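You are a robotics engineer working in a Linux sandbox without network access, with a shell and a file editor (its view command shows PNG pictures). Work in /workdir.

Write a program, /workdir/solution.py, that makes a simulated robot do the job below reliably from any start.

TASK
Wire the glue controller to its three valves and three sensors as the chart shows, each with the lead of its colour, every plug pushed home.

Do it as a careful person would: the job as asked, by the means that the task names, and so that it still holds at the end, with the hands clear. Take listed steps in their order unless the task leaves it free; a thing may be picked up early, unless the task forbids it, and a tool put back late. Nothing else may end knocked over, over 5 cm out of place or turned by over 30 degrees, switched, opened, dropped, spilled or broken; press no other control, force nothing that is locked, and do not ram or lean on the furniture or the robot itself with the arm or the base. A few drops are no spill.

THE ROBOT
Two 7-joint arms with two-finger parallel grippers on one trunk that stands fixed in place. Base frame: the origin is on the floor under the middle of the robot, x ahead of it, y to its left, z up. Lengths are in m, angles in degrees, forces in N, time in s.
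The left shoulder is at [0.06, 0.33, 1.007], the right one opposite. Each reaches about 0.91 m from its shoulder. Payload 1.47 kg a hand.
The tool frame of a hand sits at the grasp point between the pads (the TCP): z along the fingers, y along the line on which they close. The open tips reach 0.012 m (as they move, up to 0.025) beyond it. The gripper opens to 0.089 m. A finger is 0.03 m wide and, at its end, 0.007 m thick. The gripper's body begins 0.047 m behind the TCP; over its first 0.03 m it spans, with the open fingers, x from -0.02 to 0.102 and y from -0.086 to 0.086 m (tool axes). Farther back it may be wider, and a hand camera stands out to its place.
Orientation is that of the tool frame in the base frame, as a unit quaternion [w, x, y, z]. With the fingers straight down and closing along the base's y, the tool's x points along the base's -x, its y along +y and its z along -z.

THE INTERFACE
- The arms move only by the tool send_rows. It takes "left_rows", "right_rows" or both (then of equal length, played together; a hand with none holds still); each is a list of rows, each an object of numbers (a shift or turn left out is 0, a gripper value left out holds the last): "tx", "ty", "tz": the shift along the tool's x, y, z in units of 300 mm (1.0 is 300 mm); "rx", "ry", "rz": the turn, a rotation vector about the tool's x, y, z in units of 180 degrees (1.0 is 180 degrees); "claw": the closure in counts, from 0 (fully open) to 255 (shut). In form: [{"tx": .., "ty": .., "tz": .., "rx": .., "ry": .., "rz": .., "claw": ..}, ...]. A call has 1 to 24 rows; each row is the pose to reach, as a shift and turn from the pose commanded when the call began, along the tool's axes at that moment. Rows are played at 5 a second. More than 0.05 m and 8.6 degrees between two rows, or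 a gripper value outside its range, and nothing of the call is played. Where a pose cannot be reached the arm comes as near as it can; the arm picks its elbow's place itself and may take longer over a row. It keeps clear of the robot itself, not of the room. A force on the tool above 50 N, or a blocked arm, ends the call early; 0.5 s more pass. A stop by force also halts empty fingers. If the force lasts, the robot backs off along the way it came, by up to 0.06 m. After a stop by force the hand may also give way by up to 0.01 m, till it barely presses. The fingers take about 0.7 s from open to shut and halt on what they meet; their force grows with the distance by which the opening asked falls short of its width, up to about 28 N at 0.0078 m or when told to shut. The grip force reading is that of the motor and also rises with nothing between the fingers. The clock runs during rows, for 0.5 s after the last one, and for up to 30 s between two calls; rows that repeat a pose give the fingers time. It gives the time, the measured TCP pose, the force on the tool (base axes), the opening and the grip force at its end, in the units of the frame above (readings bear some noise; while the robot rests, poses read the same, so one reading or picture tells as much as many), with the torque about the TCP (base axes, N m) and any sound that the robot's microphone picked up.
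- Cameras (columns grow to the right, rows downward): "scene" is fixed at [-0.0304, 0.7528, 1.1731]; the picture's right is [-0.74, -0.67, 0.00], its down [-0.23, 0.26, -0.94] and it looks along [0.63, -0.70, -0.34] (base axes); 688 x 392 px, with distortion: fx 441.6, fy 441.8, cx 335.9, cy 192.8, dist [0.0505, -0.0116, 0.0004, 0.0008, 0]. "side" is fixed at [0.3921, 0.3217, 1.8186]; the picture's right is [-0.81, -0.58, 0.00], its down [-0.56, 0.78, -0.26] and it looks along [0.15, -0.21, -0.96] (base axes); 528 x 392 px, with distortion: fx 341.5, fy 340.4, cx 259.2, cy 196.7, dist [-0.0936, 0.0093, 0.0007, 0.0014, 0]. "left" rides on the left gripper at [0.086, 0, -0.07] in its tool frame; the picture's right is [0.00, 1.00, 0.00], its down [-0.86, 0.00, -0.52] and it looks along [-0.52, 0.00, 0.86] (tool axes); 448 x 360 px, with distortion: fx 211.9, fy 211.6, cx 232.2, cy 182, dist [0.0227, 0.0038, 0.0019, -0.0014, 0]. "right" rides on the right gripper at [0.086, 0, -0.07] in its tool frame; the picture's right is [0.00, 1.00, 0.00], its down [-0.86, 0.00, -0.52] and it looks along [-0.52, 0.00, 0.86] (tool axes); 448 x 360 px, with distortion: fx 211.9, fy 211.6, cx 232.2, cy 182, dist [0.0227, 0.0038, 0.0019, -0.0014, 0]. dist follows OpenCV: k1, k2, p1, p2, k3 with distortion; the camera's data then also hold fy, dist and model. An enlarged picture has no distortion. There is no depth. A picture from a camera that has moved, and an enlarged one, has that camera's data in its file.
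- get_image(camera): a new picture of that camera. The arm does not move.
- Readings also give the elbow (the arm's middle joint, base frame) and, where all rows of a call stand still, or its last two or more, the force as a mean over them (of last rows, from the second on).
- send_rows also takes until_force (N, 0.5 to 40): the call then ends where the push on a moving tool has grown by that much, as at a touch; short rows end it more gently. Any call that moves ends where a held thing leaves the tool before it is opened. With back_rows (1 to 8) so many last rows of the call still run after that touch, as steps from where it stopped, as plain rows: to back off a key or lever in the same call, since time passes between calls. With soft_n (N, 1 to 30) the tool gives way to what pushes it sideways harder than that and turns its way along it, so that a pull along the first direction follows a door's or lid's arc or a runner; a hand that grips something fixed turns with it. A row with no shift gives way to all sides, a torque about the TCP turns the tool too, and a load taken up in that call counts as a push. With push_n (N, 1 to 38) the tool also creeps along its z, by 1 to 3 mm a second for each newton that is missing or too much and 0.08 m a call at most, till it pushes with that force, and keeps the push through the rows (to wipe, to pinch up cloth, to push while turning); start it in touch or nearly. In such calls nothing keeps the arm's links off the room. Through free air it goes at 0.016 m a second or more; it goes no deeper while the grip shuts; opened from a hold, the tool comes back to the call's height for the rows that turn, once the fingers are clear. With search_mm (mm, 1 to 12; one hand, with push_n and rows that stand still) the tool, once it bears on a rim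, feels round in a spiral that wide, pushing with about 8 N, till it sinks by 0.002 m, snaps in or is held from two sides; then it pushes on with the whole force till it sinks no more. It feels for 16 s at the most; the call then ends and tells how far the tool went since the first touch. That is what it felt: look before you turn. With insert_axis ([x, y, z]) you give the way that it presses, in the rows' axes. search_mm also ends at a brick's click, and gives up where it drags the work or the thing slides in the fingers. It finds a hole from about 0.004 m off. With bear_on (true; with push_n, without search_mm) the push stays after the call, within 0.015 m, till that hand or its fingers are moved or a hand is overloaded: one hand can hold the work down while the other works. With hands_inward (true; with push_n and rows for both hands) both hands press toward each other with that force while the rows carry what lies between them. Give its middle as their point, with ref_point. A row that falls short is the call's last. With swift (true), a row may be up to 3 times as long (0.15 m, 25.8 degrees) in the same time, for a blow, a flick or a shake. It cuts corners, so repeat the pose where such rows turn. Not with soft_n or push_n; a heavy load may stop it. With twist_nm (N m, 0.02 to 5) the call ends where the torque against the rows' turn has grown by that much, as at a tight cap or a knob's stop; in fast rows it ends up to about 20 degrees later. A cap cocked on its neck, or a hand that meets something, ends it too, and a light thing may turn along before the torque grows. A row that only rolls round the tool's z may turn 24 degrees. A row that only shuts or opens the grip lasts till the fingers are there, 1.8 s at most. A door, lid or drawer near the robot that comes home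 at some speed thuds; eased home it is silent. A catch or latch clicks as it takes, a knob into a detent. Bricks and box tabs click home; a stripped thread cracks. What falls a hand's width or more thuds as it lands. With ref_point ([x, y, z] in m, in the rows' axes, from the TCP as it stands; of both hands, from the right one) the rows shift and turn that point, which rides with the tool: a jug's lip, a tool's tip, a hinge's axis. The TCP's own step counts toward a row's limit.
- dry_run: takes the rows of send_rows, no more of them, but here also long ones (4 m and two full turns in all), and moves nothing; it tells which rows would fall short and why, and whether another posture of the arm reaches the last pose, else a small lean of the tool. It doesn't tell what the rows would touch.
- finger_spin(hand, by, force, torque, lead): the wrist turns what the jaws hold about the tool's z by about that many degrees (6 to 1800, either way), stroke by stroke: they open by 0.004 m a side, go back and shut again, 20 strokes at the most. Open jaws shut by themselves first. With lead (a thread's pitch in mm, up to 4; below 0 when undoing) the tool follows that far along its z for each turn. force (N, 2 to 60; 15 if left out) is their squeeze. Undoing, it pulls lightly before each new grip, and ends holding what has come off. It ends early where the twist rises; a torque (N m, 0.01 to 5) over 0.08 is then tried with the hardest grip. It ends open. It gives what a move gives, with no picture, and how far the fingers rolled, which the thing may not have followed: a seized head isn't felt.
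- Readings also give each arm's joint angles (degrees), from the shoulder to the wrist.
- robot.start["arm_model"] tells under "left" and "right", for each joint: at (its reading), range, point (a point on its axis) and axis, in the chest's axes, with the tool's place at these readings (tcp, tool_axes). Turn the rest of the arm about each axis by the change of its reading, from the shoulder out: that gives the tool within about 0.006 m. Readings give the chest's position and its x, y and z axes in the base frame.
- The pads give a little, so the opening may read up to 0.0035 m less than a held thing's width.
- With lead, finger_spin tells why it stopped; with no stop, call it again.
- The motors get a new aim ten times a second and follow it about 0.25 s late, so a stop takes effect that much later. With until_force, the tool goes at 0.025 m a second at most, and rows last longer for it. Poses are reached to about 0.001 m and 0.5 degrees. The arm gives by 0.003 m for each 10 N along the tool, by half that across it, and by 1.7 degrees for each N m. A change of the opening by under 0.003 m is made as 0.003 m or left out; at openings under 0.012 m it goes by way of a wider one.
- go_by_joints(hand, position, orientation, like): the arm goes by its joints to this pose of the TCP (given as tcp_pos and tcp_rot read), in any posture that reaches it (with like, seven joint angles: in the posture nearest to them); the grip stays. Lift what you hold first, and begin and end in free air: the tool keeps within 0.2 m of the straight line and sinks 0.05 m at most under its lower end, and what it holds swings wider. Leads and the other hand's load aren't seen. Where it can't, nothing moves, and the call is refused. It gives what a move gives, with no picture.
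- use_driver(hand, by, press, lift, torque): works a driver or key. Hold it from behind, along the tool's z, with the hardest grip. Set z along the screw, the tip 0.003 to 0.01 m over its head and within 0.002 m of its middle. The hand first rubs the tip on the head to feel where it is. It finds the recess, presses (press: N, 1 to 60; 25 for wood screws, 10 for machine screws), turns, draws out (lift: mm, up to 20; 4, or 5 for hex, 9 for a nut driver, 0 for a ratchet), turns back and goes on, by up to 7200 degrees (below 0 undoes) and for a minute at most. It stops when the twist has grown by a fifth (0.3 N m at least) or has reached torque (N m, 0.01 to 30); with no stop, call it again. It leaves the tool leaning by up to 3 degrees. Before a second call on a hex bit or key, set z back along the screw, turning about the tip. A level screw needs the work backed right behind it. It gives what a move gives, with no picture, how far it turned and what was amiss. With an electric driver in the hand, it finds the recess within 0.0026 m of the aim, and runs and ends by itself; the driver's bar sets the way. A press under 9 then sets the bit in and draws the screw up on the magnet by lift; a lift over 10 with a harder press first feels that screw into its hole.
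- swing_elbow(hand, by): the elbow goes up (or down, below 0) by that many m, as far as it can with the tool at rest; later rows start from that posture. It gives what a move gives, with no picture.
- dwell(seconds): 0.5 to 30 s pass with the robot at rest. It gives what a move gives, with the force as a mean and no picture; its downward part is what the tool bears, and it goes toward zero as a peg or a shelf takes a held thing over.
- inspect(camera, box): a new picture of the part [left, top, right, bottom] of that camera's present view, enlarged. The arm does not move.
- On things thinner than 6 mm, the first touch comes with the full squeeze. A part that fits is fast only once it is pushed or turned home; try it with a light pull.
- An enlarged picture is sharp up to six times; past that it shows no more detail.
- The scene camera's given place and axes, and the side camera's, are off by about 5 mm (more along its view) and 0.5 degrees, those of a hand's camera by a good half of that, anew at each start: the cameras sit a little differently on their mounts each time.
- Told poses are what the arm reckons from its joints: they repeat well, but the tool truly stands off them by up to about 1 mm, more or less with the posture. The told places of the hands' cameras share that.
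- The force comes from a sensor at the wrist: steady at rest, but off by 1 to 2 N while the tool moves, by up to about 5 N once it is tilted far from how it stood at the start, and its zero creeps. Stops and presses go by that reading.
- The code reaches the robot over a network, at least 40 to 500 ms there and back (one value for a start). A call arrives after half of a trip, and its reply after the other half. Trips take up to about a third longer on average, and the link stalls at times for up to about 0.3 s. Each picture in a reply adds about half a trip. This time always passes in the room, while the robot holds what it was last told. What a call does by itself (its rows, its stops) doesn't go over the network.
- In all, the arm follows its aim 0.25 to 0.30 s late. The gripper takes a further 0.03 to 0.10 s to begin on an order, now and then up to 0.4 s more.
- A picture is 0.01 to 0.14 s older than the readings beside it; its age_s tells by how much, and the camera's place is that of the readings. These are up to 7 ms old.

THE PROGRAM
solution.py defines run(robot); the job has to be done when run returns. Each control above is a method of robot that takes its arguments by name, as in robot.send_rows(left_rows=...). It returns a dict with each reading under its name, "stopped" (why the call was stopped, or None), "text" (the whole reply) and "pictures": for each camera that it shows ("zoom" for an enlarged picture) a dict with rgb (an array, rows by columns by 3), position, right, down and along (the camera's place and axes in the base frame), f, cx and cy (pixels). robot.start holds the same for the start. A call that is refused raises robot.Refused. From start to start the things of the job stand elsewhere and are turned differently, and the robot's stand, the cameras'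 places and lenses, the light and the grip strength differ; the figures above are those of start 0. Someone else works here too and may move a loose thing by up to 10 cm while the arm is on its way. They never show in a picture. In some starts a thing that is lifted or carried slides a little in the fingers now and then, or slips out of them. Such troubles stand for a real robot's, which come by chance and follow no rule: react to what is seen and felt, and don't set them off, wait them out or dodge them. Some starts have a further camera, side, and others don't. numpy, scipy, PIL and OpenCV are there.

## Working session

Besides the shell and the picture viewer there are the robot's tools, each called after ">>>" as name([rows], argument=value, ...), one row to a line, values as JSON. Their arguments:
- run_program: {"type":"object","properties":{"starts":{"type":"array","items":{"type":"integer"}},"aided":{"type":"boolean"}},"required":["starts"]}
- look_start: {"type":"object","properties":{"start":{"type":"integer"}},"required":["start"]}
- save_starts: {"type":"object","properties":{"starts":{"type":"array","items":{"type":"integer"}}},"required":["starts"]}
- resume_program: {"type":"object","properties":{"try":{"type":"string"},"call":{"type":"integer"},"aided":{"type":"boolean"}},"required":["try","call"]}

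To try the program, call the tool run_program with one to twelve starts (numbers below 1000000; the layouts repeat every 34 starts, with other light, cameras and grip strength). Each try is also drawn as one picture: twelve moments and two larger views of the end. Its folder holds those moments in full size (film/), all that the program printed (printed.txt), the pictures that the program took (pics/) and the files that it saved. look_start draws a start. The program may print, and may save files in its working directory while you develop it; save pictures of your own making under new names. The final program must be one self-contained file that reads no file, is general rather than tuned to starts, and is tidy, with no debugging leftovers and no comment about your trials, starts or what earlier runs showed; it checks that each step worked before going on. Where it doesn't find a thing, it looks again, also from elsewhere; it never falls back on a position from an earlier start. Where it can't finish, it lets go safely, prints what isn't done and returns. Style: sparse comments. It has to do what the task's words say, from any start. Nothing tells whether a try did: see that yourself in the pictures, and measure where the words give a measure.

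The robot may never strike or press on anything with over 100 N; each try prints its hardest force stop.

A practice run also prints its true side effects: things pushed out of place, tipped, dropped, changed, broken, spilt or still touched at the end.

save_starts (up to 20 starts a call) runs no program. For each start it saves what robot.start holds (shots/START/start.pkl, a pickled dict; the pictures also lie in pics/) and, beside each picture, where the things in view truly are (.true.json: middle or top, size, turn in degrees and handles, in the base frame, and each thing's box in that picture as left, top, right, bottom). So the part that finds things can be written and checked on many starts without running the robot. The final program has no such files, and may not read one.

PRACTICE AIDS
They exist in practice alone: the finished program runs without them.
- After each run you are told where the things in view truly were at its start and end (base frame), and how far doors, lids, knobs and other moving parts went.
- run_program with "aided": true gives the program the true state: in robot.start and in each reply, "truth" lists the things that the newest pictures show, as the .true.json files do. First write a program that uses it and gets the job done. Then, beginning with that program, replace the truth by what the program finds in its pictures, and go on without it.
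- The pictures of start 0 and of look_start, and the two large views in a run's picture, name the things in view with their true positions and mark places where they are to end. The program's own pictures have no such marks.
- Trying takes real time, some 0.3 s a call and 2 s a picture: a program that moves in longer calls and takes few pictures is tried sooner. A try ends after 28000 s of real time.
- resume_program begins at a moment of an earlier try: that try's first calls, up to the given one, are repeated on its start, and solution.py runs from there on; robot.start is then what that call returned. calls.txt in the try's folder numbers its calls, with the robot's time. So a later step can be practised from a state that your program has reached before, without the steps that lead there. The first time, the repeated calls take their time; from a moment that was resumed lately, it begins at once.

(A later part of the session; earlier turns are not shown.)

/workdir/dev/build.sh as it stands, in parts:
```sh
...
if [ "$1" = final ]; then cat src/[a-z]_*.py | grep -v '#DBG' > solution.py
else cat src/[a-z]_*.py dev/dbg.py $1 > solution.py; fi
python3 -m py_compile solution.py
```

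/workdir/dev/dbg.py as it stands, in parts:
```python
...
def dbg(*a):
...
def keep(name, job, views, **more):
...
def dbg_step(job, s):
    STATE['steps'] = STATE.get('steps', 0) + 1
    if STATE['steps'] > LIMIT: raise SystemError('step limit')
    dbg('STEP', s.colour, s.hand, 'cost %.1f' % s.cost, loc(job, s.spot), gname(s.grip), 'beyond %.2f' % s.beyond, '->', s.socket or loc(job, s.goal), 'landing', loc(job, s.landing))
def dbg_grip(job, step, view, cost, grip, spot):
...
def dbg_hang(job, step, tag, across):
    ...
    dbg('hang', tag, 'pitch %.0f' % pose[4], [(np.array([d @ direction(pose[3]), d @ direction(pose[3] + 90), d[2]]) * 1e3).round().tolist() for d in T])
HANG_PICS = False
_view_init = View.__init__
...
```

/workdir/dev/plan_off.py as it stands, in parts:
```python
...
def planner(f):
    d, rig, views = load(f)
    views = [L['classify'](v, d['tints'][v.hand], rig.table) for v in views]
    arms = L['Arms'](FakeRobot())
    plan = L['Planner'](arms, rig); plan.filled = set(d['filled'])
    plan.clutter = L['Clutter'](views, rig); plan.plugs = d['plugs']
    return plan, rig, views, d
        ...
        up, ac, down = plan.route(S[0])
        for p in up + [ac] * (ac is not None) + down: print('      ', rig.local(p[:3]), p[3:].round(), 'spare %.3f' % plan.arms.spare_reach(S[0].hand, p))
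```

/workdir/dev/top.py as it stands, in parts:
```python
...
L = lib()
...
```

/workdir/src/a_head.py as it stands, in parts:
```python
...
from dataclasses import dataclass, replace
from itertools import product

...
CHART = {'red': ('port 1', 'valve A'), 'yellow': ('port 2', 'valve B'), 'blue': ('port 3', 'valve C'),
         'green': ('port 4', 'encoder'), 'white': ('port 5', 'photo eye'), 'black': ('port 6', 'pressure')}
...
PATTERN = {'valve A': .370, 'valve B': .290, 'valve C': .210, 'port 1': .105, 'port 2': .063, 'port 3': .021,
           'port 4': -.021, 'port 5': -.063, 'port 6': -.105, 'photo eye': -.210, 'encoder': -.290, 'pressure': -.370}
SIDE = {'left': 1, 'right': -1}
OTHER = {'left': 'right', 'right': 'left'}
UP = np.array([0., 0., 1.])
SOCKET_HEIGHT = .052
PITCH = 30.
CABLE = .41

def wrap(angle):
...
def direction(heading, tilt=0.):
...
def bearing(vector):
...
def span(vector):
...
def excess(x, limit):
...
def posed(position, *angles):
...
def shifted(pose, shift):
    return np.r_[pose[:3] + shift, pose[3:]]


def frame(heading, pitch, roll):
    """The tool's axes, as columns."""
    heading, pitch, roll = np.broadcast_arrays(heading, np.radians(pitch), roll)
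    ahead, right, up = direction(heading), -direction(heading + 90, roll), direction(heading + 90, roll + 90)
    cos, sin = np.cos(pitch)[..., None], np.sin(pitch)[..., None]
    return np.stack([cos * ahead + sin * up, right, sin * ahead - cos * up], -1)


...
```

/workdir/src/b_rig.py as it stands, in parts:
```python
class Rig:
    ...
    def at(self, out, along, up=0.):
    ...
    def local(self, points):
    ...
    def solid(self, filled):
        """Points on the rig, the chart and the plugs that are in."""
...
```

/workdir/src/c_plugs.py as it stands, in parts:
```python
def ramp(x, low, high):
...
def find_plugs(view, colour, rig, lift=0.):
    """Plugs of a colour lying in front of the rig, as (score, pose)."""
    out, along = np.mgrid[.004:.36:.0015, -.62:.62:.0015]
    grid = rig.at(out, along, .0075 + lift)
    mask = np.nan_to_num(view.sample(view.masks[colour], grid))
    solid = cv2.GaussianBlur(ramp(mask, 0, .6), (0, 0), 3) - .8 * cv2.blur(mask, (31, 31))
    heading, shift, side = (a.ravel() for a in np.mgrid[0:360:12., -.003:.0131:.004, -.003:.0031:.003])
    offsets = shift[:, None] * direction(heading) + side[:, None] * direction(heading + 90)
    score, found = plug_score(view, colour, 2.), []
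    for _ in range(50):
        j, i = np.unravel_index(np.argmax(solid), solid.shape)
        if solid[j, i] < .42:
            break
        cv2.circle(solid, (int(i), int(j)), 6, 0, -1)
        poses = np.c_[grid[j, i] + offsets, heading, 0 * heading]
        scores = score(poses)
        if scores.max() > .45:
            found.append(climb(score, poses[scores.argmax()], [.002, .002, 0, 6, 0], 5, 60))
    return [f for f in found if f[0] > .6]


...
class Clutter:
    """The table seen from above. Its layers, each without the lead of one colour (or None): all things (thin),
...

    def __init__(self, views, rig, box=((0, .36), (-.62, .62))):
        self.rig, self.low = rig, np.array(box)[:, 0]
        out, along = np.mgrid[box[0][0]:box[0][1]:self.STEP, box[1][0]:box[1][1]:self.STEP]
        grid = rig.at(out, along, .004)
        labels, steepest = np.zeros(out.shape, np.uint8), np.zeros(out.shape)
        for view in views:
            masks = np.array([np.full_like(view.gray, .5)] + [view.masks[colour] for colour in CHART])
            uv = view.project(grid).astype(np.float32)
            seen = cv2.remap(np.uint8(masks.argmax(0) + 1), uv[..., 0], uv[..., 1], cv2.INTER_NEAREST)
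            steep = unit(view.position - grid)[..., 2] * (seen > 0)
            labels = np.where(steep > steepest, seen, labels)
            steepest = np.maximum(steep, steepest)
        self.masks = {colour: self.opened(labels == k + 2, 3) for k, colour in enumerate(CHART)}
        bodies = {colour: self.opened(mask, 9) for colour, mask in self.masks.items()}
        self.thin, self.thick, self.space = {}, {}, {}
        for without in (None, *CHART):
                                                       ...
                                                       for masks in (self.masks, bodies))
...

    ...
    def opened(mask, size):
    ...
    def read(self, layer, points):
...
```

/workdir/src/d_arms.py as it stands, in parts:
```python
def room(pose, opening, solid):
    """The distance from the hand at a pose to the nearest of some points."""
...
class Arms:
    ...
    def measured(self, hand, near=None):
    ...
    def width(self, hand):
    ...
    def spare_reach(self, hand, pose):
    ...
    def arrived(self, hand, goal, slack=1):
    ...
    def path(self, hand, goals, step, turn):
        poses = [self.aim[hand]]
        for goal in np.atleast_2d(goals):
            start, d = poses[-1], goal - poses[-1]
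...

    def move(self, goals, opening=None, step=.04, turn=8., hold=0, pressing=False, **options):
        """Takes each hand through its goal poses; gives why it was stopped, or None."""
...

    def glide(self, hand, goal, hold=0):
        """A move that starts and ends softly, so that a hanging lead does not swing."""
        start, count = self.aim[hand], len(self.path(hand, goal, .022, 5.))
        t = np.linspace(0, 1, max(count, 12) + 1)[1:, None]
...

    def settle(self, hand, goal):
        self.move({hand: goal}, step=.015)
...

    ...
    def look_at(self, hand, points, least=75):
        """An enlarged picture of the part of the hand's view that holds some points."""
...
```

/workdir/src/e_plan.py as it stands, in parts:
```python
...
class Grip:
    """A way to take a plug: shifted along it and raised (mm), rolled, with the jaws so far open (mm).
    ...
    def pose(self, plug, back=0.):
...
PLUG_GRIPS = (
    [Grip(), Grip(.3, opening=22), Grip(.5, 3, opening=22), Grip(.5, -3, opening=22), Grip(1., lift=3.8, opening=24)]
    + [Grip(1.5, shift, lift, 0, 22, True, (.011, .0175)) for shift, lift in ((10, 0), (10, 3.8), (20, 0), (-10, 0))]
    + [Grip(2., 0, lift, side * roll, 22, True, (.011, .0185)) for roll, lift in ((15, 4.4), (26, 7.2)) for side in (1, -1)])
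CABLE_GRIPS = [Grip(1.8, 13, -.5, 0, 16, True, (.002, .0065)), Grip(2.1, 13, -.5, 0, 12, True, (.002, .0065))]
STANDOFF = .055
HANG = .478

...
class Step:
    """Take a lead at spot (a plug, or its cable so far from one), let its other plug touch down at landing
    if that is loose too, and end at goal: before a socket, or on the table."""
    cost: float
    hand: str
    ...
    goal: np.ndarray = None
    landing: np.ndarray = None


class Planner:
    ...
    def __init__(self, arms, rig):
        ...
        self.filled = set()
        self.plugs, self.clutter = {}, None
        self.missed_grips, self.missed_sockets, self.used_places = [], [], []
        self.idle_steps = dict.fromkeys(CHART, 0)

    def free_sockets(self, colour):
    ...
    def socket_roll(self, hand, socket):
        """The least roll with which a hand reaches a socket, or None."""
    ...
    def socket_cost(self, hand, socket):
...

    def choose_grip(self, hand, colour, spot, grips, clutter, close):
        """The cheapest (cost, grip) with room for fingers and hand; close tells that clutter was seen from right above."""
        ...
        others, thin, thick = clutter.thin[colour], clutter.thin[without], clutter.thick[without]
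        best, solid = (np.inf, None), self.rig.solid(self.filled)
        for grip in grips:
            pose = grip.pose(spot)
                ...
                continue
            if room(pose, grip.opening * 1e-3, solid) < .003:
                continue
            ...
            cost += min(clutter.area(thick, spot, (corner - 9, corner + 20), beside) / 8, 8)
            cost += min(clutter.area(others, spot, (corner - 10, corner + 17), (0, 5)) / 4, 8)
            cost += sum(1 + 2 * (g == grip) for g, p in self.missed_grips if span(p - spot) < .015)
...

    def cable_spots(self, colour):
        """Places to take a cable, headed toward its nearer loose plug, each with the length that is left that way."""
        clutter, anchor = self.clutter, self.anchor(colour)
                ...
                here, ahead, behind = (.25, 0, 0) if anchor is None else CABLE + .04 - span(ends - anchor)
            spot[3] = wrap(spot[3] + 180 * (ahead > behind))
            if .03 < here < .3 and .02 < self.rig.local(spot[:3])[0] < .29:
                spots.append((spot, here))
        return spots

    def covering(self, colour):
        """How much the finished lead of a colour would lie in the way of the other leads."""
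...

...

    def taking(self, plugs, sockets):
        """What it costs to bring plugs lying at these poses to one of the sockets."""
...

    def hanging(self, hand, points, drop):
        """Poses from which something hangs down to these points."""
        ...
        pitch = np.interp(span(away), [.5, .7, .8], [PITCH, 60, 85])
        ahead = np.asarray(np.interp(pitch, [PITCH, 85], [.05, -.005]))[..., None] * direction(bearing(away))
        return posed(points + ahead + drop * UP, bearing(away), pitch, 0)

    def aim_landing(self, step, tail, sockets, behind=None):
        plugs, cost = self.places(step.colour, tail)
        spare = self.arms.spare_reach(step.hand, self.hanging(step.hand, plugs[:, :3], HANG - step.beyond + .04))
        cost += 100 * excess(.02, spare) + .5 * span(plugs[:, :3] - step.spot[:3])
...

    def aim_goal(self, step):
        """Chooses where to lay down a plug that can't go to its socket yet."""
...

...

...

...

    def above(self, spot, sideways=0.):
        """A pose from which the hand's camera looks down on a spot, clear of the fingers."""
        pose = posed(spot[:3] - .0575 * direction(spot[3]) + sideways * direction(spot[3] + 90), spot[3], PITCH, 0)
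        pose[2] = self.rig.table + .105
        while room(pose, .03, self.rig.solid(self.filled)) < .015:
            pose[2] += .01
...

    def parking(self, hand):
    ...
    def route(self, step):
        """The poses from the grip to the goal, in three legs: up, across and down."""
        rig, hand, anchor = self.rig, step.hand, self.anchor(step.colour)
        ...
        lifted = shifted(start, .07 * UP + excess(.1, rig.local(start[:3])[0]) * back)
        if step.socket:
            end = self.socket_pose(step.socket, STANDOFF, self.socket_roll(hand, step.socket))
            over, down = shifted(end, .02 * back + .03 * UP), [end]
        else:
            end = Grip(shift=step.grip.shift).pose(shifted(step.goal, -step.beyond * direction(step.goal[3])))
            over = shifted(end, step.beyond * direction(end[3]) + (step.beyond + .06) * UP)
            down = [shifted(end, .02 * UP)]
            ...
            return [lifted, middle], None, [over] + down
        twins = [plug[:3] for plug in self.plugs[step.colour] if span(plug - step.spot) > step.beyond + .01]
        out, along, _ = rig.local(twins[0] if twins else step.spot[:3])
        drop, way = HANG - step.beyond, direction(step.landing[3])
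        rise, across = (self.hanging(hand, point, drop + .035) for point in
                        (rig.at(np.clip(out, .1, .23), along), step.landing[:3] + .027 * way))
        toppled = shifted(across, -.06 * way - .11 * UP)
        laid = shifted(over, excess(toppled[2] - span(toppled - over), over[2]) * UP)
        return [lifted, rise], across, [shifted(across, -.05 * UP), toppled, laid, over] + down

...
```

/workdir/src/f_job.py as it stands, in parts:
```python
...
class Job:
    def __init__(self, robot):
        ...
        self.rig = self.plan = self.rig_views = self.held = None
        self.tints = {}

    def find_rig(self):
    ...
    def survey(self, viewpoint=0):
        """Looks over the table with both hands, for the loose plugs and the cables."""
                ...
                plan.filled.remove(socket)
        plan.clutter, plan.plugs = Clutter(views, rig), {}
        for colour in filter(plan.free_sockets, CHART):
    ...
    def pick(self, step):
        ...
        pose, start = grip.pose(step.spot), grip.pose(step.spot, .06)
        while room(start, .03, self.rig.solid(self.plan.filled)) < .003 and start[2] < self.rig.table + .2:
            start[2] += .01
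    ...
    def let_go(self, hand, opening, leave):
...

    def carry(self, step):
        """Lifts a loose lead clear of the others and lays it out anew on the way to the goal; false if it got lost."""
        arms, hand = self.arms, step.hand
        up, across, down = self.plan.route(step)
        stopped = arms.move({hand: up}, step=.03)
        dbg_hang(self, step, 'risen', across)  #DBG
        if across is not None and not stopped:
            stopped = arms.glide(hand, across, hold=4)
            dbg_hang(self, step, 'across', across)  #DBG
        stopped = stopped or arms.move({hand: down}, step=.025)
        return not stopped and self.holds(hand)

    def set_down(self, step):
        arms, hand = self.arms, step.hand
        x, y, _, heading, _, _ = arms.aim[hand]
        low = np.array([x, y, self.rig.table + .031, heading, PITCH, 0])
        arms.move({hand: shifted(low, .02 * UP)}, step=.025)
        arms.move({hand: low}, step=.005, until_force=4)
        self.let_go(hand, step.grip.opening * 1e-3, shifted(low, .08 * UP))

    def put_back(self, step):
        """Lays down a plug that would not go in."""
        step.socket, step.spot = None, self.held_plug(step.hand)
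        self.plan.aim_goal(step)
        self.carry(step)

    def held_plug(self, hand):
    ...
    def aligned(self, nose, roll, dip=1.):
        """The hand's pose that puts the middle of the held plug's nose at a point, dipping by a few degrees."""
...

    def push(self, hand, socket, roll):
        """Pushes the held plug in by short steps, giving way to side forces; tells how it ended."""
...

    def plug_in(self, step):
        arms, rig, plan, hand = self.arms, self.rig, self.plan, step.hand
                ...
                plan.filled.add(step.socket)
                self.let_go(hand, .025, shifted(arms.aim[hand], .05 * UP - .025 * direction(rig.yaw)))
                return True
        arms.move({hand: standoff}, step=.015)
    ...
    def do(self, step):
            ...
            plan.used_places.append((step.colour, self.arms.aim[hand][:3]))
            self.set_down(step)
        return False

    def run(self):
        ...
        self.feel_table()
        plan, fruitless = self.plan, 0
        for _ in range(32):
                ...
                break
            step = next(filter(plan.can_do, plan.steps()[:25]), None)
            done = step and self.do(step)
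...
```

```bash
cd /workdir; mkdir -p old/v2 && cp src/*.py old/v2/; python3 - <<'EOF'
def sub(p, pairs):
    s = open(p).read()
    for a, b in pairs:
        if isinstance(a, tuple):
            i = s.index(a[0]); j = s.index(a[1], i) if a[1] else len(s)
            s = s[:i] + b + s[j:]
        else:
            assert s.count(a) == 1, (p, a, s.count(a))
            s = s.replace(a, b)
    open(p, 'w').write(s)

sub('src/a_head.py', [("from itertools import product", "from itertools import permutations, product"),
    ("SOCKET_HEIGHT = .052\n", "SOCKET_HEIGHT = .052\nTABLE_OUT, TABLE_ALONG = .28, .6\n"),
    ("    return np.r_[pose[:3] + shift, pose[3:]]", "    return np.concatenate([pose[..., :3] + shift, pose[..., 3:]], -1)")])
sub('src/c_plugs.py', [("box=((0, .36), (-.62, .62))", "box=((0, TABLE_OUT), (-TABLE_ALONG, TABLE_ALONG))"),
    ("        self.masks = {colour: self.opened(labels == k + 2, 3)", "        labels[(out > TABLE_OUT - .008) | (np.abs(along) > TABLE_ALONG - .015)] = 1\n        self.masks = {colour: self.opened(labels == k + 2, 3)"),
    ("out, along = np.mgrid[.004:.36:.0015, -.62:.62:.0015]", "out, along = np.mgrid[.004:TABLE_OUT + .02:.0015, -TABLE_ALONG:TABLE_ALONG:.0015]")])
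sub('src/d_arms.py', [(("        start, count = self.aim[hand], len(self.path(hand, goal, .022, 5.))", "    def settle("),
'''        start, count = self.aim[hand], len(self.path(hand, goal, .018, 3.8))
        t = np.linspace(0, 2 * np.pi, max(count, 19) + 1)[1:, None]
        return self.move({hand: start + (goal - start) * (t - np.sin(t)) / (2 * np.pi)})

'''), ("def glide(self, hand, goal, hold=0):", "def glide(self, hand, goal):")])

sub('src/e_plan.py', [
 ("HANG = .478", "HANG = .46"),
 ('''if that is loose too, and end at goal: before a socket, or on the table."""''',
  '''if that is loose too, and end at goal: before a socket, or on the table.
    A backward grip on a cable has the nearer plug behind the hand."""'''),
 ("    landing: np.ndarray = None\n", "    landing: np.ndarray = None\n    backward: bool = False\n"),
 ("        self.idle_steps = dict.fromkeys(CHART, 0)\n", "        self.idle_steps, self.snags = dict.fromkeys(CHART, 0), dict.fromkeys(CHART, 0)\n"),
 ("(corner - 10, corner + 17), (0, 5)) / 4, 8)", "(corner - 18, corner + 20), (0, 7)) / 6, 8)"),
 ("if .03 < here < .3 and .02 < self.rig.local(spot[:3])[0] < .29:", "if .03 < here < .26 and self.rig.local(spot[:3])[0] > .02:"),
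 (("    def covering(", "    def taking("), '''    def shading(self, colour, plug):
        """How much the finished lead of a colour would be in the way of a loose plug."""
        a, b = (self.rig.along[socket] for socket in CHART[colour])
        apex = .01 + np.sqrt(CABLE ** 2 - (a - b) ** 2) / 2
        outline = np.float32([[-.1, a], [.07, a], [apex, (a + b) / 2], [.07, b], [-.1, b]])
        depth = cv2.pointPolygonTest(outline, self.rig.local(plug[:3] - .012 * direction(plug[3]))[:2].tolist(), True)
        return ramp(abs(depth), .05, .025) + .25 * (depth > 0)

    def order_costs(self):
        """For each loose lead, the later trouble that comes of doing it next."""
        loose = [colour for colour in CHART if len(self.free_sockets(colour)) == 2]
        shades = {(a, b): [self.shading(a, plug) for plug in self.plugs[b]] or [0] for a in CHART for b in loose}
        costs = dict.fromkeys(loose, np.inf)
        for order in permutations(loose) if loose else ():
            worst = [np.max([np.multiply(shades[a, b], a not in order[k:]) for a in CHART], 0) for k, b in enumerate(order)]
            costs[order[0]] = min(costs[order[0]], sum(shade.min() + .3 * shade.max() for shade in worst))
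        return {colour: 3 * (cost - min(costs.values())) for colour, cost in costs.items()}

    def places(self, colour, tail=None, heading=None):
        """Poses for a loose plug, headed as given or away from its cable's tail, and the cost of each."""
        out, along = (a.ravel() for a in np.mgrid[.07:.215:.01, -.48:.49:.01])
        points, cost = self.rig.at(out, along, .0075), 12 * excess(out, .13) + 20 * excess(out, .18) + 30 * excess(.1, out)
        if tail is not None:
            heading = heading or bearing(points - tail)
            cost += 8 * excess(.22, span(points - tail)) + 60 * excess(span(points - tail), .31)
        plugs, space = posed(points, heading, 0), self.clutter.space[colour]
        free = np.min([self.clutter.read(space, points + s * direction(plugs[:, 3])) for s in (-.045, -.02, 0, .02)], 0)
        cost += excess(42, free) / 16 + excess(22, free) / 8 + excess(np.abs(plugs[:, 3]), 105) / 25
        return plugs, cost + sum(.7 * (span(points - p) < .04) for c, p in self.used_places if c == colour)

'''),
 ("[.05, -.005]", "[.057, -.003]"),
 ("HANG - step.beyond + .04))", "HANG - step.beyond + .05))"),
 (("    def aim_goal(", "    def above("), '''    def laying(self, step, plugs):
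        """The hand's poses that bring the held end's plug down on a place, and that lay the grip down behind it."""
        trail = min(step.beyond, .12) * direction(plugs[..., 3])
        end = Grip(shift=step.grip.shift).pose(posed(plugs[..., :3] - trail, wrap(plugs[..., 3] + 180 * step.backward), 0))
        return shifted(end, trail + (step.beyond + .06) * UP), end

    def headroom(self, step, points):
        """How high over these points the hand can take a half plugged lead."""
        anchor = self.anchor(step.colour)
        return anchor[2] + np.sqrt(excess((CABLE - step.beyond - .05) ** 2, span(points[..., :3] - anchor) ** 2))

    def aim_goal(self, step):
        """Chooses where to lay down a plug that can't go to its socket yet."""
        anchor, sockets = self.anchor(step.colour), self.free_sockets(step.colour)
        headings = (-90, -60, 60, 90) if anchor is None else (None, -90, 90) if step.beyond > .1 else (None,)
        plugs, cost = map(np.concatenate, zip(*(self.places(step.colour, anchor, heading) for heading in headings)))
        over, end = self.laying(step, plugs)
        if anchor is not None:
            cost += 60 * excess(np.maximum(span(over[:, :3] - anchor), span(end[:, :3] - anchor)), CABLE - step.beyond - .07)
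            cost += 15 * excess(over[:, 2], self.headroom(step, over))
        cost += 2 * self.taking(plugs, sockets) + 100 * excess(.03, self.arms.spare_reach(step.hand, end))
        cost += .5 * span(plugs[:, :3] - step.spot[:3]) + 30 * excess(.1, self.rig.local(end[:, :3])[:, 0])
        clear = (k for k in np.argsort(cost)[::1 if anchor is not None else 6] if self.is_clear(end[k], .008))

        def with_landing(k):
            step.goal = plugs[k]
            if anchor is not None:
                return cost[k]
            return cost[k] + .5 * self.aim_landing(step, step.goal[:3] - .03 * direction(step.goal[3]), sockets, step.goal[3])

        return with_landing(min(islice(clear, 1 if anchor is not None else 10), key=with_landing))

    def steps(self):
        """All steps worth trying, the best first."""
        steps, order_costs = [], self.order_costs()
        for colour, hand in product(self.plugs, SIDE):
            sockets = self.free_sockets(colour)
            base = .7 * self.idle_steps[colour] + order_costs.get(colour, -5)
            spots = [(plug, 0., False) for plug in self.plugs[colour]]
            grips = [self.choose_grip(hand, colour, plug, PLUG_GRIPS, self.clutter) for plug in self.plugs[colour]]
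            if min((cost for cost, _ in grips), default=np.inf) > 1.5:
                spots += self.cable_spots(colour)
                grips += [self.choose_grip(hand, colour, spot, CABLE_GRIPS, self.clutter) for spot, _, _ in spots[len(grips):]]
            holds = [Step(base + cost + 12 * beyond + excess(abs(wrap(spot[3])), 120) / 40, hand, colour, spot, grip, beyond,
                          cost + 2.5, backward=backward) for (spot, beyond, backward), (cost, grip) in zip(spots, grips) if grip]
            for hold in sorted(holds, key=lambda step: step.cost)[:3]:
                hold.cost += 8 * min(self.rig.local(plug[:3])[0] for plug in self.plugs[colour] + [hold.spot])
                for socket in sockets:
                    if not hold.grip.rough and self.socket_roll(hand, socket) is not None:
                        step = replace(hold, socket=socket, cost=hold.cost + self.socket_cost(hand, socket))
                        if len(sockets) == 2:
                            tail = self.rig.socket(socket) - .14 * direction(self.rig.yaw)
                            step.cost += .6 * self.aim_landing(step, tail, set(sockets) - {socket})
                        steps.append(step)
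                hold.cost += (2.5 if len(sockets) == 1 else 1.5) + .4 * self.aim_goal(hold)
                steps.append(hold)
        return sorted(steps, key=lambda step: step.cost)

    def is_clear(self, pose, margin, opening=.02):
        return room(pose, opening, self.solid) > margin

'''),
 ("grips, clutter, close):", "grips, clutter, close=False):"),
 ("        best, solid = (np.inf, None), self.rig.solid(self.filled)\n", "        best = np.inf, None\n"),
 ("if room(pose, grip.opening * 1e-3, solid) < .003:", "if not self.is_clear(pose, .003, grip.opening * 1e-3):"),
 ("while room(pose, .03, self.rig.solid(self.filled)) < .015:", "while not self.is_clear(pose, .015, .03):"),
 ("        self.plugs, self.clutter = {}, None\n", "        self.plugs, self.clutter, self.solid = {}, None, None\n"),
 ("- .0575 * direction(spot[3])", "- .07 * direction(spot[3])"),
 ('''        """Places to take a cable, headed toward its nearer loose plug, each with the length that is left that way."""''',
  '''        """Places to take a cable, as (spot, length left to the nearer loose plug, whether that lies backward)."""'''),
 ("            spot[3] = wrap(spot[3] + 180 * (ahead > behind))\n", "            heading = wrap(spot[3] + 180 * (ahead > behind))\n            backward = anchor is not None and abs(heading) > 115\n            spot[3] = wrap(heading + 180 * backward)\n"),
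 ("spots.append((spot, here))", "spots.append((spot, here, backward))"),
 (("        else:\n            end = Grip(shift=step.grip.shift).pose(shifted(step.goal", "        twins = ["),
'''        else:
            over, end = self.laying(step, step.goal)
            down = [shifted(end, .025 * UP)]
        if anchor is not None:
            over[2] = np.clip(self.headroom(step, over), end[2] + .03, over[2])
            middle = (lifted + over) / 2
            middle[2] = np.clip(self.headroom(step, middle) - .02, middle[2], middle[2] + .5 * span(lifted - over))
            return [lifted, middle, over] + down, None, []
'''),
 ("self.hanging(hand, point, drop + .035)", "self.hanging(hand, point, drop + .045)"),
 ("toppled = shifted(across, -.06 * way - .11 * UP)", "toppled = shifted(across, -.06 * way - .115 * UP)"),
 ("[shifted(across, -.05 * UP), toppled", "[shifted(across, -.055 * UP), toppled"),
 ('''        """The poses from the grip to the goal, in three legs: up, across and down."""''',
  '''        """The poses from the grip to the goal, in three legs: while the lead may catch, while it hangs, and after."""'''),
 ("            if step.socket:\n                poses.append(", "            if not all(self.is_clear(pose, .003) for pose in between(poses[2:], .03, 15.)):\n                continue\n            if step.socket:\n                poses.append("),
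])
sub('src/a_head.py', [("from itertools import permutations, product", "from itertools import islice, permutations, product"),
 ("def frame(", '''def between(goals, step, turn):
    """Poses that lead from the first goal through the others, no further apart than a step and a turn."""
    poses = []
    for start, d in zip(goals, np.diff(goals, axis=0)):
        n = int(np.ceil(max(1, np.linalg.norm(d[:3]) / step, np.hypot(d[3], np.abs(d[4:]).sum()) / turn)))
        poses += [start + d * k / n for k in range(1, n + 1)]
    return poses


def frame(''')])
sub('src/d_arms.py', [(("        poses = [self.aim[hand]]\n", "    def move("), "        return between(np.vstack([self.aim[hand], goals]), step, turn)\n\n")])

sub('src/f_job.py', [
 ("        self.tints = {}\n", "        self.tints, self.seats = {}, {}\n"),
 ("plan.clutter, plan.plugs = Clutter(views, rig), {}", "plan.clutter, plan.solid, plan.plugs = Clutter(views, rig), rig.solid(plan.filled), {}"),
 ("while room(start, .03, self.rig.solid(self.plan.filled)) < .003 and", "while not self.plan.is_clear(start, .003, .03) and"),
 (("    def carry(", "    def put_back("), '''    def carry(self, step):
        """Lifts a lead clear of the others and lays it out anew on the way to the goal; false if it caught or slipped."""
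        arms, plan, hand = self.arms, self.plan, step.hand
        up, across, down = plan.route(step)
        if arms.move({hand: up}, until_force=min(5 + 4 * plan.snags[step.colour], 25)):
            if self.holds(hand):
                dbg('SNAG', arms.force(hand))  #DBG
                plan.snags[step.colour] += 1
                plan.missed_grips.append((step.grip, step.spot))
                arms.move({hand: (arms.aim[hand] + up[0]) / 2}, step=.02)
            return False
        dbg_hang(self, step, 'risen', across)  #DBG
        if across is not None and (arms.glide(hand, across) or arms.move({hand: down}, step=.022)):
            return False
        return self.holds(hand)

    def set_down(self, hand, opening):
        arms, rig = self.arms, self.rig
        x, y, z, heading, _, _ = arms.aim[hand]
        low = np.array([x, y, rig.table + .031, heading, PITCH, 0])
        while not self.plan.is_clear(low, .005):
            low = shifted(low, -.01 * direction(rig.yaw))
        arms.move({hand: [np.r_[low[:2], z, low[3:]], low]}, step=.02, until_force=4)
        self.let_go(hand, opening, shifted(low, .09 * UP))

'''),
 (("    def push(", "    def plug_in("), '''    def giving(self, force, most):
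        """A short shift that gives way to side forces, and goes on toward a push of 23 N."""
        ahead = direction(self.rig.yaw)
        push = -force @ ahead
        return .0003 * (force + push * ahead) + ahead * np.clip((23 - push) * .0004, 0, most)

    def push(self, hand, socket, roll):
        """Pushes the held plug in by short steps; tells how it ended."""
        arms, ahead = self.arms, direction(self.rig.yaw)
        near = self.aligned(socket - .009 * ahead, roll)
        arms.settle(hand, near)
        arms.heard, zero, nose = '', arms.force(hand), socket - .001 * ahead
        dips = [1., 4., -2., 7.]
        for _ in range(20):
            arms.move({hand: self.aligned(nose, roll, dips[0])}, step=.003, turn=1.5, hold=1, pressing=True)
            force, plug = arms.force(hand) - zero, self.held_plug(hand)
            push, depth = -force @ ahead, (plug[:3] + .027 * direction(*plug[3:]) - socket) @ ahead
            dbg('   push %.1f mm' % (depth * 1e3), force.round(1), dips[0], arms.heard)  #DBG
            if 'snap' in arms.heard:
                arms.move({hand: shifted(arms.aim[hand], .0003 * force)}, pressing=True)
                return 'home'
            jammed = push > 20.5 or depth > .0125
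            if push > 12 and depth < .003 or jammed and len(dips) == 1:
                break
            nose, dips = nose + self.giving(force, 0 if jammed else .002), dips[int(jammed):]
        arms.move({hand: shifted(arms.aim[hand], (near - arms.aim[hand])[:3] @ ahead * ahead)}, step=.004, pressing=True)
        return 'rim' if depth < .003 else 'stuck'

    def off_seat(self, seat):
        return shifted(seat, .05 * UP - .025 * direction(self.rig.yaw))

    def press_home(self, socket):
        """Takes a seated plug as it was left, and pushes it once more."""
        arms, (hand, seat) = self.arms, self.seats[socket]
        other, above = OTHER[hand], shifted(self.off_seat(seat), .04 * UP)
        arms.move({hand: above, other: self.plan.parking(other)}, opening=.026)
        arms.move({hand: shifted(seat, (self.off_seat(seat) - seat)[:3] * .6)}, step=.02)
        arms.move({hand: seat}, step=.008, until_force=6)
        zero, arms.heard = arms.force(hand), ''
        if arms.arrived(hand, seat):
            arms.move({hand: seat}, opening=0)
            for _ in range(9):
                force = arms.force(hand) - zero
                dbg('   press', socket, force.round(1), arms.width(hand), ((arms.measured(hand) - seat)[:3] * 1e3).round(1), arms.heard)  #DBG
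                if -force @ direction(self.rig.yaw) > 18.5 or arms.width(hand) < .012:
                    break
                arms.move({hand: shifted(arms.aim[hand], self.giving(force, .003))}, step=.003, hold=1, pressing=True)
            arms.move({hand: shifted(arms.aim[hand], .00035 * force)}, step=.004, pressing=True)
        self.let_go(hand, .026, [self.off_seat(seat), above])

'''),
 ("                self.let_go(hand, .025, shifted(arms.aim[hand], .05 * UP - .025 * direction(rig.yaw)))\n",
  "                self.seats[step.socket] = hand, arms.measured(hand)\n                self.let_go(hand, .025, self.off_seat(arms.aim[hand]))\n"),
 ("            self.set_down(step)\n", "            self.set_down(hand, step.grip.opening * 1e-3)\n"),
 (("        plan, fruitless = self.plan, 0", "            step = next("), '''        plan, fruitless, pressed = self.plan, 0, False
        for _ in range(48):
            self.survey(fruitless // 2)
            if len(plan.filled) == len(PATTERN) and not pressed:
                dbg_tops(self)  #DBG
                for socket in PATTERN:
                    self.press_home(socket)
                dbg_tops(self)  #DBG
                pressed = True
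                continue
            if len(plan.filled) == len(PATTERN) or fruitless > 15:
                break
            pressed = False
'''),
])
s = open('dev/dbg.py').read()
s = s.replace("HANG_PICS = False", '''def dbg_tops(job):
    views = []
    for a in (.063, .29):
        if a < .1:
            for h, side in SIDE.items():
                job.arms.move({h: job.rig.pose(.075, side * a, .16), OTHER[h]: job.plan.parking(OTHER[h])}, opening=.03)
                views.append(job.arms.look_at(h, job.rig.at([[-.01], [.05]], side * a + np.array([-.06, .06]), .052).reshape(-1, 3)))
        else:
            job.arms.move({h: job.rig.pose(.075, side * a, .16) for h, side in SIDE.items()})
            views += [job.arms.look_at(h, job.rig.at([[-.01], [.05]], side * a + np.array([-.1, .1]), .052).reshape(-1, 3)) for h, side in SIDE.items()]
    keep('tops', job, views)
HANG_PICS = False''')
s = s.replace("'beyond %.2f' % s.beyond,", "'beyond %.2f%s' % (s.beyond, ' back' * int(s.backward)),")
open('dev/dbg.py', 'w').write(s)
s = open('dev/plan_off.py').read()
s = s.replace("plan.plugs = d['plugs']", "plan.plugs = d['plugs']; plan.solid = rig.solid(plan.filled)").replace("'beyond %.2f' % s.beyond,", "'beyond %.2f%s' % (s.beyond, ' back' * int(s.backward)),")
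s = s.replace("'spare %.3f' % plan.arms.spare_reach(S[0].hand, p))", "'spare %.3f' % plan.arms.spare_reach(S[0].hand, p), 'room %.3f' % L['room'](p, .02, plan.solid))")
open('dev/plan_off.py', 'w').write(s)
EOF
python3 dev/plan_off.py runs/018_start{0,4,5,6,7,8,9}/030_map.pkl | grep -v spare | awk '/^runs/{n=0} n++<5'; python3 dev/plan_off.py runs/018_start0/484_map.pkl runs/018_start7/371_map.pkl runs/018_start5/435_map.pkl runs/018_start9/372_map.pkl
```

```text
runs/018_start0/030_map.pkl load 0.3 plan 1.3 x [0.681 0.068 0.792] set()
   red:(79 -295 103),(30 -283 103) yellow:(163 299 292),(209 279 291) blue:(150 123 66),(100 107 66) green:(130 197 301),(88 224 302) white:(241 -179 89),(191 -178 91) black:(218 -114 274),(162 -104 272)
    red right cost 0.9 (79 -295 103) sh0 li0 ro0 op29 beyond 0.00 -> port 1 landing (100 -200 -83)
    blue left cost 2.0 (100 107 66) sh-3 li0 ro0 op22 beyond 0.00 -> valve C landing (100 -10 -80)
    blue left cost 2.0 (150 123 66) sh-3 li0 ro0 op22 beyond 0.00 -> valve C landing (120 -10 -85)
runs/018_start4/030_map.pkl load 0.2 plan 1.2 x [0.631 0.021 0.792] set()
   red:(112 -232 106),(65 -217 107) yellow:(226 194 250),(178 180 251) blue:(77 23 90),(28 22 92) green:(120 206 285),(72 223 284) white:(221 -184 109),(174 -167 111) black:(171 20 247),(217 38 247)
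    red right cost 1.6 (112 -232 106) sh0 li0 ro0 op29 beyond 0.00 -> port 1 landing (130 -130 -88)
    yellow left cost 1.7 (178 180 251) sh0 li0 ro0 op29 beyond 0.00 -> port 2 landing (130 -130 -87)
    yellow left cost 1.7 (226 194 250) sh0 li0 ro0 op29 beyond 0.00 -> port 2 landing (130 -130 -87)
runs/018_start5/030_map.pkl load 0.2 plan 1.0 x [0.582 0.02  0.792] set()
   red:(90 -240 115),(45 -219 114) yellow:(220 212 260),(170 205 260) blue:(95 85 83),(45 78 81) green:(113 275 250),(67 257 250) white:(200 -193 98),(249 -200 97) black:(225 -21 294),(181 -0 293)
    green left cost 1.0 (113 275 250) sh0 li0 ro0 op29 beyond 0.00 -> port 4 landing (120 190 85)
    blue left cost 1.9 (95 85 83) sh-3 li0 ro0 op22 beyond 0.00 -> valve C landing (100 -10 -80)
    blue left cost 2.1 (95 85 83) sh-3 li0 ro0 op22 beyond 0.00 -> port 3 landing (140 -180 -90)
runs/018_start6/030_map.pkl load 0.2 plan 1.2 x [ 0.682 -0.031  0.792] set()
   red:(39 -204 78),(88 -195 80) yellow:(223 253 303),(249 235 292) blue:(93 30 125),(52 60 127) green:(88 220 298),(132 197 293) white:(214 -268 123),(234 -285 118) black:(239 -48 272),(189 -47 271)
    red right cost 0.9 (88 -195 80) sh0 li0 ro0 op29 beyond 0.00 -> port 1 landing (130 -140 -87)
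    green left cost 1.0 (88 220 298) sh0 li0 ro0 op29 beyond 0.00 -> port 4 landing (120 280 86)
    green left cost 1.0 (132 197 293) sh0 li0 ro0 op29 beyond 0.00 -> port 4 landing (130 280 88)
runs/018_start7/030_map.pkl load 0.2 plan 1.0 x [ 0.681 -0.079  0.792] set()
   red:(112 -200 97),(62 -194 96) yellow:(179 219 249),(226 237 248) blue:(100 98 74),(51 86 75) green:(75 246 263),(25 240 263) white:(202 -248 85),(252 -243 84) black:(195 -74 289),(243 -91 289)
    green left cost 0.6 (75 246 263) sh0 li0 ro0 op29 beyond 0.00 -> port 4 landing (120 240 86)
    blue left cost 1.0 (100 98 74) sh-3 li0 ro0 op22 beyond 0.00 -> valve C landing (100 -10 -80)
    blue left cost 1.2 (100 98 74) sh-3 li0 ro0 op22 beyond 0.00 -> port 3 landing (120 240 85)
runs/018_start8/030_map.pkl load 0.2 plan 1.1 x [0.681 0.071 0.792] set()
   red:(71 -268 86),(121 -265 86) yellow:(175 273 243),(220 296 243) blue:(121 76 85),(71 73 86) green:(94 220 251),(47 204 251) white:(193 -256 93),(243 -260 93) black:(193 -144 302),(235 -172 303)
    red right cost 1.5 (121 -265 86) sh0 li0 ro0 op29 beyond 0.00 -> port 1 landing (150 -200 -92)
    red right cost 1.5 (71 -268 86) sh0 li0 ro0 op29 beyond 0.00 -> port 1 landing (150 -200 -92)
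    green left cost 2.3 (94 220 251) sh0 li0 ro0 op29 beyond 0.00 -> port 4 landing (150 200 93)
runs/018_start9/030_map.pkl load 0.2 plan 1.3 x [0.631 0.02  0.792] set()
   red:(46 -155 116),(90 -179 116) yellow:(170 283 271),(215 275 272) blue:(79 22 84),(31 15 84) green:(85 244 294),(39 264 298) white:(196 -228 128),(235 -260 128) black:(-5 393 55)
    white right cost 1.9 (235 -260 128) sh0 li0 ro0 op29 beyond 0.00 -> port 5 landing (130 -290 -88)
    white right cost 2.0 (196 -228 128) sh0 li0 ro0 op29 beyond 0.00 -> port 5 landing (130 -290 -88)
    white right cost 2.0 (235 -260 128) sh0 li0 ro0 op29 beyond 0.00 -> photo eye landing (120 -430 -85)
runs/018_start0/484_map.pkl load 0.3 plan 0.1 x [0.681 0.068 0.792] {'encoder', 'port 4', 'port 6', 'photo eye', 'port 1', 'valve C', 'valve B', 'port 2', 'valve A', 'port 5', 'port 3'}
   black:
    black left cost 7.0 (255 -140 7) sh13 li-0.5 ro0 op16 rough beyond 0.24 back -> (120 -20 90) landing -
    black right cost 7.0 (255 -140 7) sh13 li-0.5 ro0 op16 rough beyond 0.24 back -> (120 -20 90) landing -
    black left cost 7.6 (241 -138 13) sh13 li-0.5 ro0 op16 rough beyond 0.26 back -> (130 -10 90) landing -
    black right cost 7.6 (241 -138 13) sh13 li-0.5 ro0 op16 rough beyond 0.26 back -> (130 -10 90) landing -
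       [ 0.255 -0.14   0.1  ] [ 7. 30.  0.] spare 0.227 room 0.194
       [ 0.187 -0.08   0.097] [-42.  30.   0.] spare 0.280 room 0.121
       [ 0.12  -0.02   0.093] [-90.  30.   0.] spare 0.184 room 0.058
       [ 0.12  -0.14   0.056] [-90.  30.   0.] spare 0.138 room 0.032
runs/018_start7/371_map.pkl load 0.2 plan 0.4 x [ 0.681 -0.079  0.792] {'port 6', 'port 4', 'photo eye', 'encoder', 'valve C', 'port 2', 'port 5', 'pressure', 'port 3'}
   red:(71 -199 96) yellow:
    yellow left cost 6.0 (255 101 -13) sh13 li-0.5 ro0 op16 rough beyond 0.24 back -> (110 120 90) landing -
    yellow right cost 6.0 (255 101 -13) sh13 li-0.5 ro0 op16 rough beyond 0.24 back -> (110 120 90) landing -
    yellow left cost 6.4 (241 97 -14) sh13 li-0.5 ro0 op16 rough beyond 0.26 back -> (110 120 90) landing -
    yellow right cost 6.4 (241 97 -14) sh13 li-0.5 ro0 op16 rough beyond 0.26 back -> (110 120 90) landing -
    red right cost 7.0 (48 -406 42) sh13 li-0.5 ro0 op16 rough beyond 0.21 -> (120 330 90) landing (120 250 -90)
    red right cost 7.3 (98 -285 95) sh13 li-0.5 ro0 op16 rough beyond 0.25 -> (120 330 90) landing (120 250 -90)
       [0.255 0.101 0.1  ] [-13.  30.   0.] spare 0.334 room 0.195
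       [0.182 0.111 0.118] [-51.  30.   0.] spare 0.291 room 0.128
       [0.11  0.12  0.137] [-90.  30.   0.] spare 0.166 room 0.075
       [0.11  0.    0.056] [-90.  30.   0.] spare 0.126 room 0.028
runs/018_start5/435_map.pkl load 0.2 plan 0.1 x [0.582 0.02  0.792] {'encoder', 'port 4', 'photo eye', 'port 6', 'port 1', 'valve C', 'valve B', 'port 2', 'port 5', 'pressure', 'port 3'}
   red:(16 335 52)
    red left cost 5.8 (16 335 52) sh0 li7.2 ro-26 op22 rough beyond 0.00 -> (110 370 103) landing -
       [0.1   0.333 0.105] [ 52.  30. -26.] spare 0.437 room 0.054
       [0.104 0.345 0.11 ] [ 77.  30. -13.] spare 0.354 room 0.070
       [0.107 0.357 0.091] [103.  30.   0.] spare 0.262 room 0.048
       [0.107 0.357 0.056] [103.  30.   0.] spare 0.263 room 0.039
runs/018_start9/372_map.pkl load 0.2 plan 0.4 x [0.631 0.02  0.792] {'encoder', 'port 6', 'port 4', 'valve C', 'valve B', 'port 2', 'port 5', 'pressure', 'port 3'}
   red:(46 -155 117),(87 -181 116) white:(76 -253 311)
    white left cost 2.2 (180 -140 -32) sh13 li-0.5 ro0 op16 rough beyond 0.15 -> (130 -20 -90) landing -
    white right cost 2.2 (180 -140 -32) sh13 li-0.5 ro0 op16 rough beyond 0.15 -> (130 10 90) landing -
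    white left cost 2.2 (135 -184 -48) sh13 li-0.5 ro0 op16 rough beyond 0.09 -> (180 60 137) landing -
    white right cost 2.2 (135 -184 -48) sh13 li-0.5 ro0 op16 rough beyond 0.09 -> (180 60 137) landing -
    white left cost 2.3 (138 -180 -47) sh13 li-0.5 ro0 op12 rough beyond 0.10 -> (200 -230 -132) landing -
    white right cost 2.3 (138 -180 -47) sh13 li-0.5 ro0 op12 rough beyond 0.10 -> (200 -230 -132) landing -
       [ 0.18 -0.14  0.1 ] [-32.  30.   0.] spare 0.229 room 0.118
       [ 0.155 -0.08   0.212] [-61.  30.   0.] spare 0.225 room 0.155
       [ 0.13 -0.02  0.24] [-90.  30.   0.] spare 0.183 room 0.151
       [0.13  0.1   0.056] [-90.  30.   0.] spare 0.261 room 0.064
```

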